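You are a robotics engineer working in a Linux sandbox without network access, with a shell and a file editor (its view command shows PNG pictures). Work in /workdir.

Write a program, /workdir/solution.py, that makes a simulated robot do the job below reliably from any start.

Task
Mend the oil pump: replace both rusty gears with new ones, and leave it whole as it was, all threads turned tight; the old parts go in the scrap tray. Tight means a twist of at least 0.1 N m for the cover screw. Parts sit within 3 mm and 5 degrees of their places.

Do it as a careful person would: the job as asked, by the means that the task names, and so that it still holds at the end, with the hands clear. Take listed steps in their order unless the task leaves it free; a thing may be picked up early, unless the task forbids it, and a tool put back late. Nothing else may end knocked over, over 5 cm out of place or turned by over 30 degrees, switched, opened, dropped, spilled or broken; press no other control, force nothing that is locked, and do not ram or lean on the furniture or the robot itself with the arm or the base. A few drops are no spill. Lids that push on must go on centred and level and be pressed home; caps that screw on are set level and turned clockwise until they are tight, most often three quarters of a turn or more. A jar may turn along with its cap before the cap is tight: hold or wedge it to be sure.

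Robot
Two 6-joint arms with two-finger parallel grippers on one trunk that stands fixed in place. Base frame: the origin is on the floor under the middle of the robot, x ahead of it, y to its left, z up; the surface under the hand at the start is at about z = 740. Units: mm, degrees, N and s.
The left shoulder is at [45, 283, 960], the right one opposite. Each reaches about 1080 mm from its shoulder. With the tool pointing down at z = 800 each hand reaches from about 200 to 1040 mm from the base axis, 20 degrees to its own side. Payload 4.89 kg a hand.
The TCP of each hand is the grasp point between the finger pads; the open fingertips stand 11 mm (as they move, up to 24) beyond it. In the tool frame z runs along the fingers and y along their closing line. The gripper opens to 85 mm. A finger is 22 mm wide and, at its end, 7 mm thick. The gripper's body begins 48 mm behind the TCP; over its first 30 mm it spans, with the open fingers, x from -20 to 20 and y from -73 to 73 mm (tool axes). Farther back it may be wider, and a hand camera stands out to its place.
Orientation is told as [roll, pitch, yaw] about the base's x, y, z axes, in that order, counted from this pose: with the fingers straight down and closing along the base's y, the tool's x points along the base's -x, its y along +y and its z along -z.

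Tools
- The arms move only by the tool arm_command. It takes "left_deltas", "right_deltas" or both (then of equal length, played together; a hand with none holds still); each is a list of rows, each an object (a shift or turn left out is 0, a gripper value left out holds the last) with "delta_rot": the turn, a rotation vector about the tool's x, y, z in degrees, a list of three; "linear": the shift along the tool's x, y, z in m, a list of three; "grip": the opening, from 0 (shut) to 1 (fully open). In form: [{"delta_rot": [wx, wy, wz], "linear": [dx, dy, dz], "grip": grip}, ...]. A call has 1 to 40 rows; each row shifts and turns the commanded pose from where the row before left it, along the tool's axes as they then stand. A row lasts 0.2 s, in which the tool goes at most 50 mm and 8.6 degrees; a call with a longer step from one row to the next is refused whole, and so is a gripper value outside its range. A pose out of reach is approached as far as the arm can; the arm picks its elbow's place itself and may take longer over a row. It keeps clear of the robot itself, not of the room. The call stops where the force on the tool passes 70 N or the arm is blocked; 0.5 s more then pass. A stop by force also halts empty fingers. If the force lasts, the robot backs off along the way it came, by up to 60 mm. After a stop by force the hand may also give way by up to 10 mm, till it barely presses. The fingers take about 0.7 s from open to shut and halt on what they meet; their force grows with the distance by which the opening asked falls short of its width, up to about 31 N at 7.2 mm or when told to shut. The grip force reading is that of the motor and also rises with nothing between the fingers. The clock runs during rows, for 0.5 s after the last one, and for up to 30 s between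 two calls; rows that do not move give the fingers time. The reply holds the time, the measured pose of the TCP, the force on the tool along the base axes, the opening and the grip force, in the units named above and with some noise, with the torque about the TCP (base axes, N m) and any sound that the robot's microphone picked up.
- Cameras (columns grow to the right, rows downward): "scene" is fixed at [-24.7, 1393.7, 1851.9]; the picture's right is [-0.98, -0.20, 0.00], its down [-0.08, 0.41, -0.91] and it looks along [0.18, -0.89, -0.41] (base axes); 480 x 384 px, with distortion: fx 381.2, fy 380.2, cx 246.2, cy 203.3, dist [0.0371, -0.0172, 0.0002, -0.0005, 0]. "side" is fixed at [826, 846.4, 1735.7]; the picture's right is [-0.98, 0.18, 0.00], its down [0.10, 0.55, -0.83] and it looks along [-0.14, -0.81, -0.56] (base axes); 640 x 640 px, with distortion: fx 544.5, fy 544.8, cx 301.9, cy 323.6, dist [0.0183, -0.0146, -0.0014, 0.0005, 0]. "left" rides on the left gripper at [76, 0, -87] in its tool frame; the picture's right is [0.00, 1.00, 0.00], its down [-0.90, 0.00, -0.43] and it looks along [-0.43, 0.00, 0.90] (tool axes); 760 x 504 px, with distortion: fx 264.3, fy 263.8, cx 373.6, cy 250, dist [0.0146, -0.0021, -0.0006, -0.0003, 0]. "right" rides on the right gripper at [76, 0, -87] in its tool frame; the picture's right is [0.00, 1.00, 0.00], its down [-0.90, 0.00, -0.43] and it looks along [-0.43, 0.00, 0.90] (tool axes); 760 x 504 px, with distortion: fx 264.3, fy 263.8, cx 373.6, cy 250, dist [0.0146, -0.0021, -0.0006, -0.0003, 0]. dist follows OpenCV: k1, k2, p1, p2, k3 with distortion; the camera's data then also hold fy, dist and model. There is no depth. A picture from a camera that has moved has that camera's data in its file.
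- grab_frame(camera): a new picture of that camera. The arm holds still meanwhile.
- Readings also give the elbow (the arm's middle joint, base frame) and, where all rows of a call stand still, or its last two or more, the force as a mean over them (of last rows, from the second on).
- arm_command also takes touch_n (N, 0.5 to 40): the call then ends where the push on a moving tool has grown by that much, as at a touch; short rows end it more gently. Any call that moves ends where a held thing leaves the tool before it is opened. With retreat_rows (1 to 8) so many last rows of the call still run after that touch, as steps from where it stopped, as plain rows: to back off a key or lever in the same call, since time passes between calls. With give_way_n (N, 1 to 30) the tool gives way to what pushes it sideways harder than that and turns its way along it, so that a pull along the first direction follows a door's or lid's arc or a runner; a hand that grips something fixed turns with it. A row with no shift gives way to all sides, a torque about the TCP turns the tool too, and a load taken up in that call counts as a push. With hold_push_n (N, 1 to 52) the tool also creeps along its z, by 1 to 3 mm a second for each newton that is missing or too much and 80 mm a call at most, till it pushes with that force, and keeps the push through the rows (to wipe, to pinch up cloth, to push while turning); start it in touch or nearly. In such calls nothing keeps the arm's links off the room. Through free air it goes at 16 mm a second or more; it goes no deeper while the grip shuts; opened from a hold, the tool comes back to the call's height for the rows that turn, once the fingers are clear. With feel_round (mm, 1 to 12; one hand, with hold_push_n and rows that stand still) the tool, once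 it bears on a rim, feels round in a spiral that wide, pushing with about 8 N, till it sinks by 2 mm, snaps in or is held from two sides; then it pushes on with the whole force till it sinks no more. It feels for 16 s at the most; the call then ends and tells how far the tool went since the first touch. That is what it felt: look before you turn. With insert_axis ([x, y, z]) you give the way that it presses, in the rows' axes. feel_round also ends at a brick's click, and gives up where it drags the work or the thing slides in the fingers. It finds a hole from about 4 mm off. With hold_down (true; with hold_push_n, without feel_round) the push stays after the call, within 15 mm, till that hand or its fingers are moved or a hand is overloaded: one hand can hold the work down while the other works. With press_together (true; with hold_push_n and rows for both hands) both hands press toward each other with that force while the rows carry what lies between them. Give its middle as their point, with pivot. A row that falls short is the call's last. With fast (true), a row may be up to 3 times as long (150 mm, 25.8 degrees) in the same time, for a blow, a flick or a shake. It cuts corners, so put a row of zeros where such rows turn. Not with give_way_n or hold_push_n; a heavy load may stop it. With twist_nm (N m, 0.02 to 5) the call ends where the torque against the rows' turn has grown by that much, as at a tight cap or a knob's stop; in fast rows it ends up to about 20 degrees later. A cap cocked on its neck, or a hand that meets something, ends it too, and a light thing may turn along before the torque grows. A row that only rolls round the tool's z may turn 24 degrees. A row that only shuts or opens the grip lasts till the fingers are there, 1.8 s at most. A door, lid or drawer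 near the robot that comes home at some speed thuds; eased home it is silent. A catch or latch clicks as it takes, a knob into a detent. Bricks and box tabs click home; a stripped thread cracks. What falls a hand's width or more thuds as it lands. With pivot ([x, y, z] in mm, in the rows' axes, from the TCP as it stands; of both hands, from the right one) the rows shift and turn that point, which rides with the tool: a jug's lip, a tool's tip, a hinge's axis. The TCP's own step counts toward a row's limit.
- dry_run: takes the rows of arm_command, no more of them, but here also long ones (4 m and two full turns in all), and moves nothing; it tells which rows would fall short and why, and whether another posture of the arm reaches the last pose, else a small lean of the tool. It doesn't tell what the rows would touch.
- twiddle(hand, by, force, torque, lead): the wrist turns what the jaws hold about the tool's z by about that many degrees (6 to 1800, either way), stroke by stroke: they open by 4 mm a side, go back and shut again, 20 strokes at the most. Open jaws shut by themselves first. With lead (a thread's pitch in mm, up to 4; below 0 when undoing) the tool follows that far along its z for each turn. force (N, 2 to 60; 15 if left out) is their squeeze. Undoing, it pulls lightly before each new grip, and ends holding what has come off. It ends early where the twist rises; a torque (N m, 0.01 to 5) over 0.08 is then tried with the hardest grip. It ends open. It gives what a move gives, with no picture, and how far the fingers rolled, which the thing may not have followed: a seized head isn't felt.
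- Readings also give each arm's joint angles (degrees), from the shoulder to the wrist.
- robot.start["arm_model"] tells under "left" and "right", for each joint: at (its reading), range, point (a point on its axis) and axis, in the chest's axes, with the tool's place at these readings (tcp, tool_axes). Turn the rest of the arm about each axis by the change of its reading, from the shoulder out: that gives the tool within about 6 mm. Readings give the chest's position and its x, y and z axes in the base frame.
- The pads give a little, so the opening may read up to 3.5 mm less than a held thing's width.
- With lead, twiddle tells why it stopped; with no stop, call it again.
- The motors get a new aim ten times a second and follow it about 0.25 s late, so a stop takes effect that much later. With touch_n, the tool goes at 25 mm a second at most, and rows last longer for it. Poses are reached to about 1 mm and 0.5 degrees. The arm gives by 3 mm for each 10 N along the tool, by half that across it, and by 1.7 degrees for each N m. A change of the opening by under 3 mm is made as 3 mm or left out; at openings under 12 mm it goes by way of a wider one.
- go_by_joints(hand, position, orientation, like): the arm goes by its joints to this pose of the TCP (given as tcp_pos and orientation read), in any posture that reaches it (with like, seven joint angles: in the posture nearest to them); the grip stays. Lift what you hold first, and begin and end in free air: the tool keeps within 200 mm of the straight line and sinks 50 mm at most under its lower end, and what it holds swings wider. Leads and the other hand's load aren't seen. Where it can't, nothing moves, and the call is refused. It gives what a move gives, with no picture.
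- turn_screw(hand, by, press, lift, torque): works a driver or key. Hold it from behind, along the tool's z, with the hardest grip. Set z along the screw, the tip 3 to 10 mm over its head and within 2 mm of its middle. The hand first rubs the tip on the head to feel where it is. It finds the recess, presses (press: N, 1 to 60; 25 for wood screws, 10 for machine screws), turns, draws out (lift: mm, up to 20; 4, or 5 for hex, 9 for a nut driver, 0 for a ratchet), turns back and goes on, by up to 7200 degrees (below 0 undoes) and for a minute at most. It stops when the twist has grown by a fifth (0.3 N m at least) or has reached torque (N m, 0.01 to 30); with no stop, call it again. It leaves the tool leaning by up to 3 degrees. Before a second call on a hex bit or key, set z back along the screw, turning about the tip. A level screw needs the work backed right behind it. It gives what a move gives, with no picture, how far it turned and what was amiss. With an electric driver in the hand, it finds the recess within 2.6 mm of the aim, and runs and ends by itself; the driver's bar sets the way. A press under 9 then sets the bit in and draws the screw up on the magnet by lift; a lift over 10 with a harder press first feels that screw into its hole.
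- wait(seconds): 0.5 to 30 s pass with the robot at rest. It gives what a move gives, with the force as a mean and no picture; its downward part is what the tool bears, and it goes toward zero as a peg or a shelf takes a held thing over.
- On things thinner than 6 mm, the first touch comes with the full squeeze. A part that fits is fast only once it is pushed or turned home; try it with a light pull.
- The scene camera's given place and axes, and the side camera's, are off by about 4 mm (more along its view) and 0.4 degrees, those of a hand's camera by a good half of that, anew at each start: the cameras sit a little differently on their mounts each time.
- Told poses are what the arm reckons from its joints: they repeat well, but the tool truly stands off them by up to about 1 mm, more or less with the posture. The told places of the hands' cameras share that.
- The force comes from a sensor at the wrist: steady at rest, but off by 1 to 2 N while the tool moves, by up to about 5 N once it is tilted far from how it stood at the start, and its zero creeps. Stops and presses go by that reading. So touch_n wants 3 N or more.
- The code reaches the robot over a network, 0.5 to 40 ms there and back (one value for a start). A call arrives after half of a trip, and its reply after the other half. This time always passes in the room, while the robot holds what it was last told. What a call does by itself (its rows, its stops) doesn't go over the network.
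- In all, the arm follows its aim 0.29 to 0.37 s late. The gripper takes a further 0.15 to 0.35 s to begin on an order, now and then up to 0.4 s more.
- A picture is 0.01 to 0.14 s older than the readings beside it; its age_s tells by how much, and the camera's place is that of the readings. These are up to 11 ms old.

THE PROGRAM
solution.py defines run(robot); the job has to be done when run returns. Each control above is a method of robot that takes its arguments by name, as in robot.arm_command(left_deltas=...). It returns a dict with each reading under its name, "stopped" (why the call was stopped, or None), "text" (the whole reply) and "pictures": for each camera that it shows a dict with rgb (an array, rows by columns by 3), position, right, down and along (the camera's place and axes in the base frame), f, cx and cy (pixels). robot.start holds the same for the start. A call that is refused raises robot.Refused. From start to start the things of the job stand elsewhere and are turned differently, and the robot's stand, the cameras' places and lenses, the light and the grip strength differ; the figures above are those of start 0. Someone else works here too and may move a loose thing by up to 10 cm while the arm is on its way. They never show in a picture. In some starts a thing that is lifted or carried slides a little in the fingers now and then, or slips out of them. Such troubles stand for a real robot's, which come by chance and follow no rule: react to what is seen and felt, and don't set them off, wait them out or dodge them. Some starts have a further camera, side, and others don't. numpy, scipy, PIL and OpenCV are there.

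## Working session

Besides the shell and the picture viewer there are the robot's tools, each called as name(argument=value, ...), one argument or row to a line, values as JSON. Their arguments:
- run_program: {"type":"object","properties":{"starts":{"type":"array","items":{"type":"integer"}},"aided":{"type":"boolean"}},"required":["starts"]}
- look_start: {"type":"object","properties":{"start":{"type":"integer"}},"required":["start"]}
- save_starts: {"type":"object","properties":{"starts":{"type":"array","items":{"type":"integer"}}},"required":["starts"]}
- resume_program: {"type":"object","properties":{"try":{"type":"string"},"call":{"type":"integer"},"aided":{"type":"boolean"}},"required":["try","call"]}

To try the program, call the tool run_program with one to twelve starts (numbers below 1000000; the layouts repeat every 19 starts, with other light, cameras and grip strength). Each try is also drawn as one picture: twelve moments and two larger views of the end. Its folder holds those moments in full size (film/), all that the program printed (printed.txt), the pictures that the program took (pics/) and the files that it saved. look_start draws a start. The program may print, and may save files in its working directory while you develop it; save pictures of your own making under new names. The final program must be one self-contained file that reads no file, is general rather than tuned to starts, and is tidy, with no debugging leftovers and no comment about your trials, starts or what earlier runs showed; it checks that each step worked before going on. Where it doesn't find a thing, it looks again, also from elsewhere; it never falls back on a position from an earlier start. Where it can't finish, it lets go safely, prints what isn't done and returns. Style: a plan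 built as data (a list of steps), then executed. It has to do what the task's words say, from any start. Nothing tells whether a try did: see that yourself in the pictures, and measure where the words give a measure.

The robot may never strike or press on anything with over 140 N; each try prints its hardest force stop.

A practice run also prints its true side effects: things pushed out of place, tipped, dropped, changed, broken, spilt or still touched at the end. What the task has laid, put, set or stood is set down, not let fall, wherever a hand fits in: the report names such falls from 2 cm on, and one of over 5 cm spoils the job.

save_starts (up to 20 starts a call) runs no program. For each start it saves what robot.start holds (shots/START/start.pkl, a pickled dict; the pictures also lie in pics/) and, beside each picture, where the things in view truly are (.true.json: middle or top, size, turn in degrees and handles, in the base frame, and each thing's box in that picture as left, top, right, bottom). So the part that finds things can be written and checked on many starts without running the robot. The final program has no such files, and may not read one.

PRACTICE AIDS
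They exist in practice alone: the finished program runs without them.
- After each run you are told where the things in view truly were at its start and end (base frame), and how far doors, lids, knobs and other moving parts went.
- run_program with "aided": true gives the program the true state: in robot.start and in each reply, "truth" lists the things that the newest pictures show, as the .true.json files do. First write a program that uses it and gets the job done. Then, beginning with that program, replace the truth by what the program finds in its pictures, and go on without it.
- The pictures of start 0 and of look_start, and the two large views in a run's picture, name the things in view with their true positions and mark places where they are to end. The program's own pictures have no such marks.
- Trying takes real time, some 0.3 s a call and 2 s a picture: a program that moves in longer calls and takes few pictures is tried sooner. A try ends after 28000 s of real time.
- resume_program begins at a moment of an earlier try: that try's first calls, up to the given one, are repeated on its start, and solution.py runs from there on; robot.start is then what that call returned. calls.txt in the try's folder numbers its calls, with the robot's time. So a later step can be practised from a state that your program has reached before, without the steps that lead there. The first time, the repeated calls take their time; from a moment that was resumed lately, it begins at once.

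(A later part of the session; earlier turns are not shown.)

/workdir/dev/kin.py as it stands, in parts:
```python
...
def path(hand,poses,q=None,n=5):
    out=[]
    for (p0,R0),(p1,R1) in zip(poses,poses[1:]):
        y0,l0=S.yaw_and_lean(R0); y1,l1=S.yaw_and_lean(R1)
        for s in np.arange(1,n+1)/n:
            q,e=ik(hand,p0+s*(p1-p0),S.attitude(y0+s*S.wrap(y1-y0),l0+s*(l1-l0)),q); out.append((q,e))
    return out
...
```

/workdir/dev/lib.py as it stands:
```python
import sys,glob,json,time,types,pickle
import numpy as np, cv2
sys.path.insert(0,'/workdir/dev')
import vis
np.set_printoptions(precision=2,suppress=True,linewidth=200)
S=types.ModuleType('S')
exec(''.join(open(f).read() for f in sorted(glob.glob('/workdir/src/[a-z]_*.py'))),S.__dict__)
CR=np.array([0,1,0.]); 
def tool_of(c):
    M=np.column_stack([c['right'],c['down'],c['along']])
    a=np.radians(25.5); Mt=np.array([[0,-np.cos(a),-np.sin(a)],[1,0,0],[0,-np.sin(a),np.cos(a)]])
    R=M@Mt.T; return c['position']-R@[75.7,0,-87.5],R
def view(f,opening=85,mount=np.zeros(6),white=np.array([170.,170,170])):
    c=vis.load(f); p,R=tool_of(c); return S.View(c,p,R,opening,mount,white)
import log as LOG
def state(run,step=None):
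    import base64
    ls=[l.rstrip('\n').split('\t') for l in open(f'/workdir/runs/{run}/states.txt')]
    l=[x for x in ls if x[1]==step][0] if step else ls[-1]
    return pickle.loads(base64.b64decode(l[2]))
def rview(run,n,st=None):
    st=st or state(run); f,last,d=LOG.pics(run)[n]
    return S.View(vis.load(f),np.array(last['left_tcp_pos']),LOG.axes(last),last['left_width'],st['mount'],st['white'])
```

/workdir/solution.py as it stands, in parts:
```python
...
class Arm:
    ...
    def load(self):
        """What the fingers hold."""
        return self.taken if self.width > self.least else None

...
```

```bash
cd /workdir; cat dev/t_tight.py; python3 dev/t_tight.py 042 2>&1 | cut -c1-200 | head -50; python3 dev/t_tight.py 048 2>&1 | cut -c1-200 | head -40
```

```text
import sys; sys.path.insert(0,'/workdir/dev')
from lib import *
for run in sorted(x.split('/')[-1] for p in sys.argv[1:] for x in glob.glob('/workdir/runs/'+p+'*')):
    L=LOG.load(run); out={}; snd=[]
    zero=np.zeros(3); prev=None
    for d in L:
        if 'left_tcp_pos' not in d: continue
        w=[x.split(':')[0] for x in d['where']]
        if 'lower' in w and prev: zero=np.array(prev['left_ft_torque'])
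        prev=d
        for t in d['text']:
            if any(k in t for k in('crack','thud','click','heard','sound')): snd.append((d['n'],t[:50]))
        if d['step'].startswith('tighten') and ('stroke' in w or 'is_tight' in w):
            tw=-(np.array(d['left_ft_torque'])-zero)@LOG.axes(d)[:,2]
            o=out.setdefault(d['step'][-1],[])
            if tw>.08 or 'is_tight' in w: o.append('%.2f%s'%(tw,'*' if 'is_tight' in w else ''))
    st=state(run)
    print(run,' | '.join(' '.join(v) for v in out.values()),'z',st['screws'][:,2] if st['screws'] is not None else '',snd[:4])
042_start500 0.22* | 0.04* 0.40* | 0.05* 0.40* z [807.1 806.8 806.8] []
042_start501 0.02* 0.39* | 0.29* | 0.03* 0.37* z [806.8 806.9 806.7] []
042_start502 0.07* 0.39* | 0.22* | 0.04* 0.34* z [806.9 807.  807. ] []
042_start503 0.04* 0.33* | 0.02* 0.40* | 0.01* 0.32* z [806.8 806.7 806.9] []
042_start504 0.36 | 0.27* | 0.01* 0.36* z [807.  807.  806.8] []
042_start505 0.50 | 0.52 | 0.57 z [806.6 807.  806.9] []
042_start506 0.51 | 0.27* | 0.27* z [807.  807.1 807. ] []
042_start507 0.54 | 0.01* 0.39* | -0.00* 0.39* z [806.7 806.9 806.8] []
042_start508 0.52 | 0.02* 0.36* | 0.55 z [806.4 807.  806.9] []
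042_start509 0.38 | 0.49 | 0.49 z [806.8 806.9 806.6] []
042_start510 0.24* | 0.54 | 0.52 z [806.7 807.2 807. ] []
042_start511 0.03* 0.37* | 0.02* 0.37* | 0.02* 0.40* z [806.7 807.  806.8] []
048_start201 0.53 | 0.20* 0.34* | 0.07* 0.24* z [806.7 807.  806.7] []
048_start364 0.26* | 0.55 | 0.19 0.33* z [806.7 806.8 806.8] []
048_start369 0.02* 0.37* | 0.07* 0.37* | 0.02* 0.39* z [806.7 806.8 807. ] []
048_start505 0.02* 0.35* | 0.03* 0.37* | 0.22* z [806.7 806.9 807.2] []
048_start521 0.03* 0.36* | 0.54 | 0.01* 0.35* z [806.8 806.8 806.8] []
048_start608 0.02* 0.38* | 0.01* 0.35* | 0.02* 0.32* z [806.8 806.8 806.4] []
048_start613 0.45 | 0.02* 0.18* 0.43* | 0.28 z [806.7 806.8 806.7] []
048_start614  z [812.4 811.5 812.4] []
```

View /workdir/runs/062_start746/film.png

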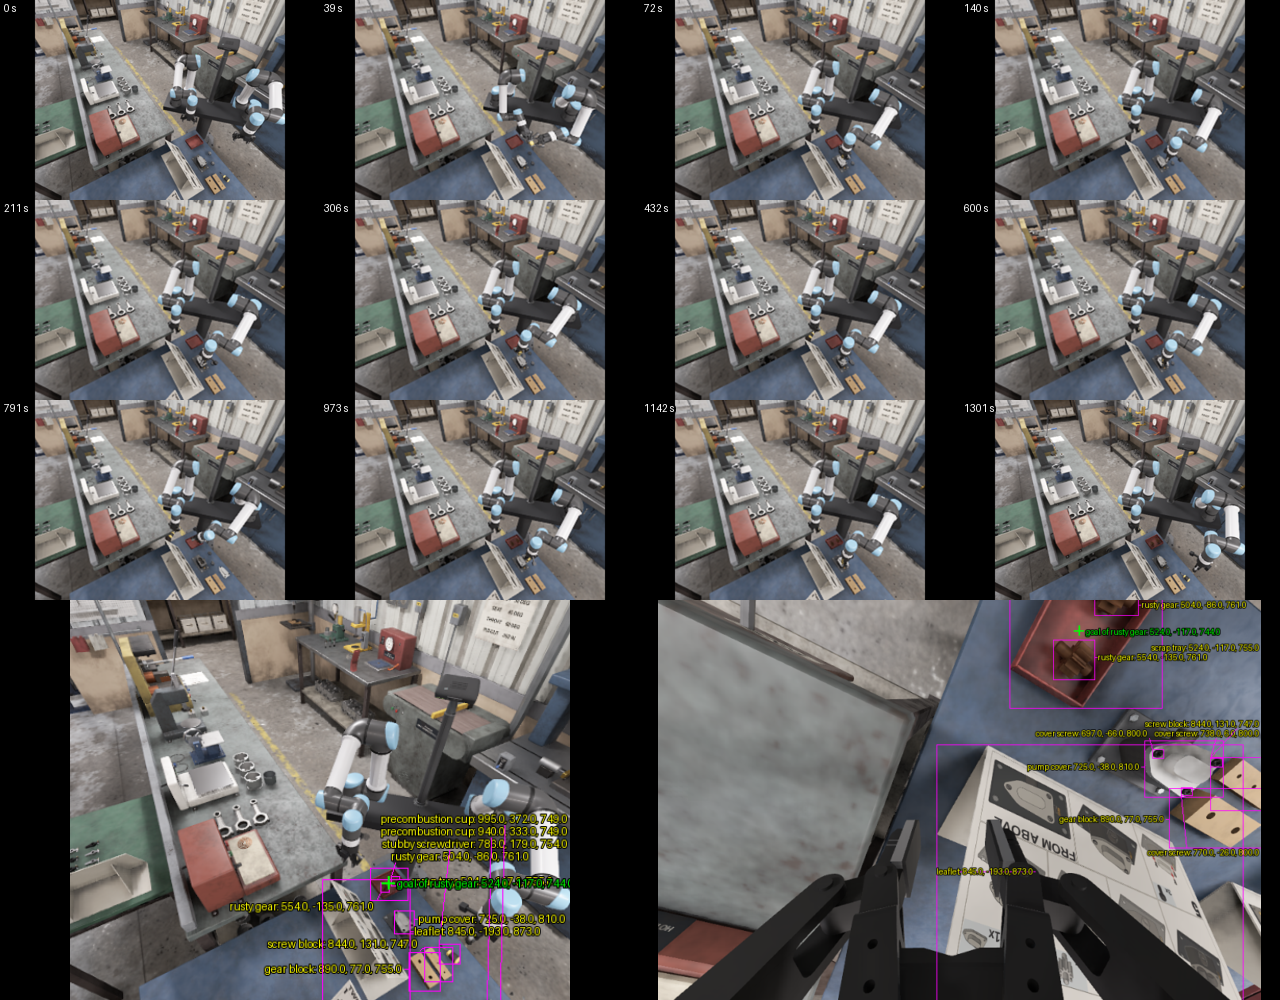

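```bash
cd /workdir; python3 - <<'E'
import sys; sys.path.insert(0,'/workdir/dev')
from lib import *
for run in sorted(x.split('/')[-1] for p in ('042','048') for x in glob.glob('/workdir/runs/'+p+'*')):
    L=LOG.load(run); st=state(run); seen={}
    for d in L:
        for n,c,y,t in d.get('truth',[]):
            if n=='cover screw' and d['step'].startswith(('tighten','put the screwd','draw')):
                i=int(np.argmin(np.linalg.norm(st['screws'][:,:2]-np.array(c[:2]),axis=1))); seen[i]=(c[2],y)
    print(run,[seen.get(i) for i in range(3)],st['screws'][:,2])
E
cmp solution.py final_v5.py && echo "solution is the tested build"; grep -nE "truth|open\(['\"]|pickle|start [0-9]|TODO|debug" solution.py; awk 'length>120' solution.py | wc -l
```

```text
042_start500 [(800.0, -1.0), (800.0, 87.0), (800.0, 89.0)] [807.1 806.8 806.8]
042_start501 [(800.0, 106.0), (800.0, 97.0), (800.0, 109.0)] [806.8 806.9 806.7]
042_start502 [(800.0, 28.0), (800.0, 90.0), (800.0, 87.0)] [806.9 807.  807. ]
042_start503 [(800.0, 89.0), (800.0, 88.0), (800.0, 84.0)] [806.8 806.7 806.9]
042_start504 [(800.0, 74.0), (800.0, 95.0), (800.0, 91.0)] [807.  807.  806.8]
042_start505 [(800.0, -17.0), (800.0, 72.0), (800.0, 68.0)] [806.6 807.  806.9]
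042_start506 [(800.0, 74.0), (800.0, 95.0), (800.0, 90.0)] [807.  807.1 807. ]
042_start507 [(800.0, 76.0), (800.0, -91.0), (800.0, 86.0)] [806.7 806.9 806.8]
042_start508 [(800.0, 81.0), (800.0, -85.0), (800.0, 75.0)] [806.4 807.  806.9]
042_start509 [(800.0, 81.0), (800.0, -101.0), (800.0, -15.0)] [806.8 806.9 806.6]
042_start510 [(800.0, 13.0), (800.0, 80.0), (800.0, 75.0)] [806.7 807.2 807. ]
042_start511 [(800.0, 95.0), (800.0, -177.0), (800.0, 91.0)] [806.7 807.  806.8]
048_start201 [(800.0, 73.0), (800.0, 90.0), (800.0, 98.0)] [806.7 807.  806.7]
048_start364 [(800.0, 108.0), (800.0, 74.0), (800.0, 40.0)] [806.7 806.8 806.8]
048_start369 [(800.0, 94.0), (800.0, 110.0), (800.0, 90.0)] [806.7 806.8 807. ]
048_start505 [(800.0, 2.0), (800.0, 82.0), (800.0, 89.0)] [806.7 806.9 807.2]
048_start521 [(800.0, 94.0), (800.0, 79.0), (800.0, 91.0)] [806.8 806.8 806.8]
048_start608 [(800.0, -89.0), (800.0, 98.0), (800.0, 91.0)] [806.8 806.8 806.4]
048_start613 [(800.0, -17.0), (800.0, -95.0), (800.0, 158.0)] [806.7 806.8 806.7]
048_start614 [(750.0, 30.0), None, (750.0, 114.0)] [812.4 811.5 812.4]
solution is the tested build
0
```

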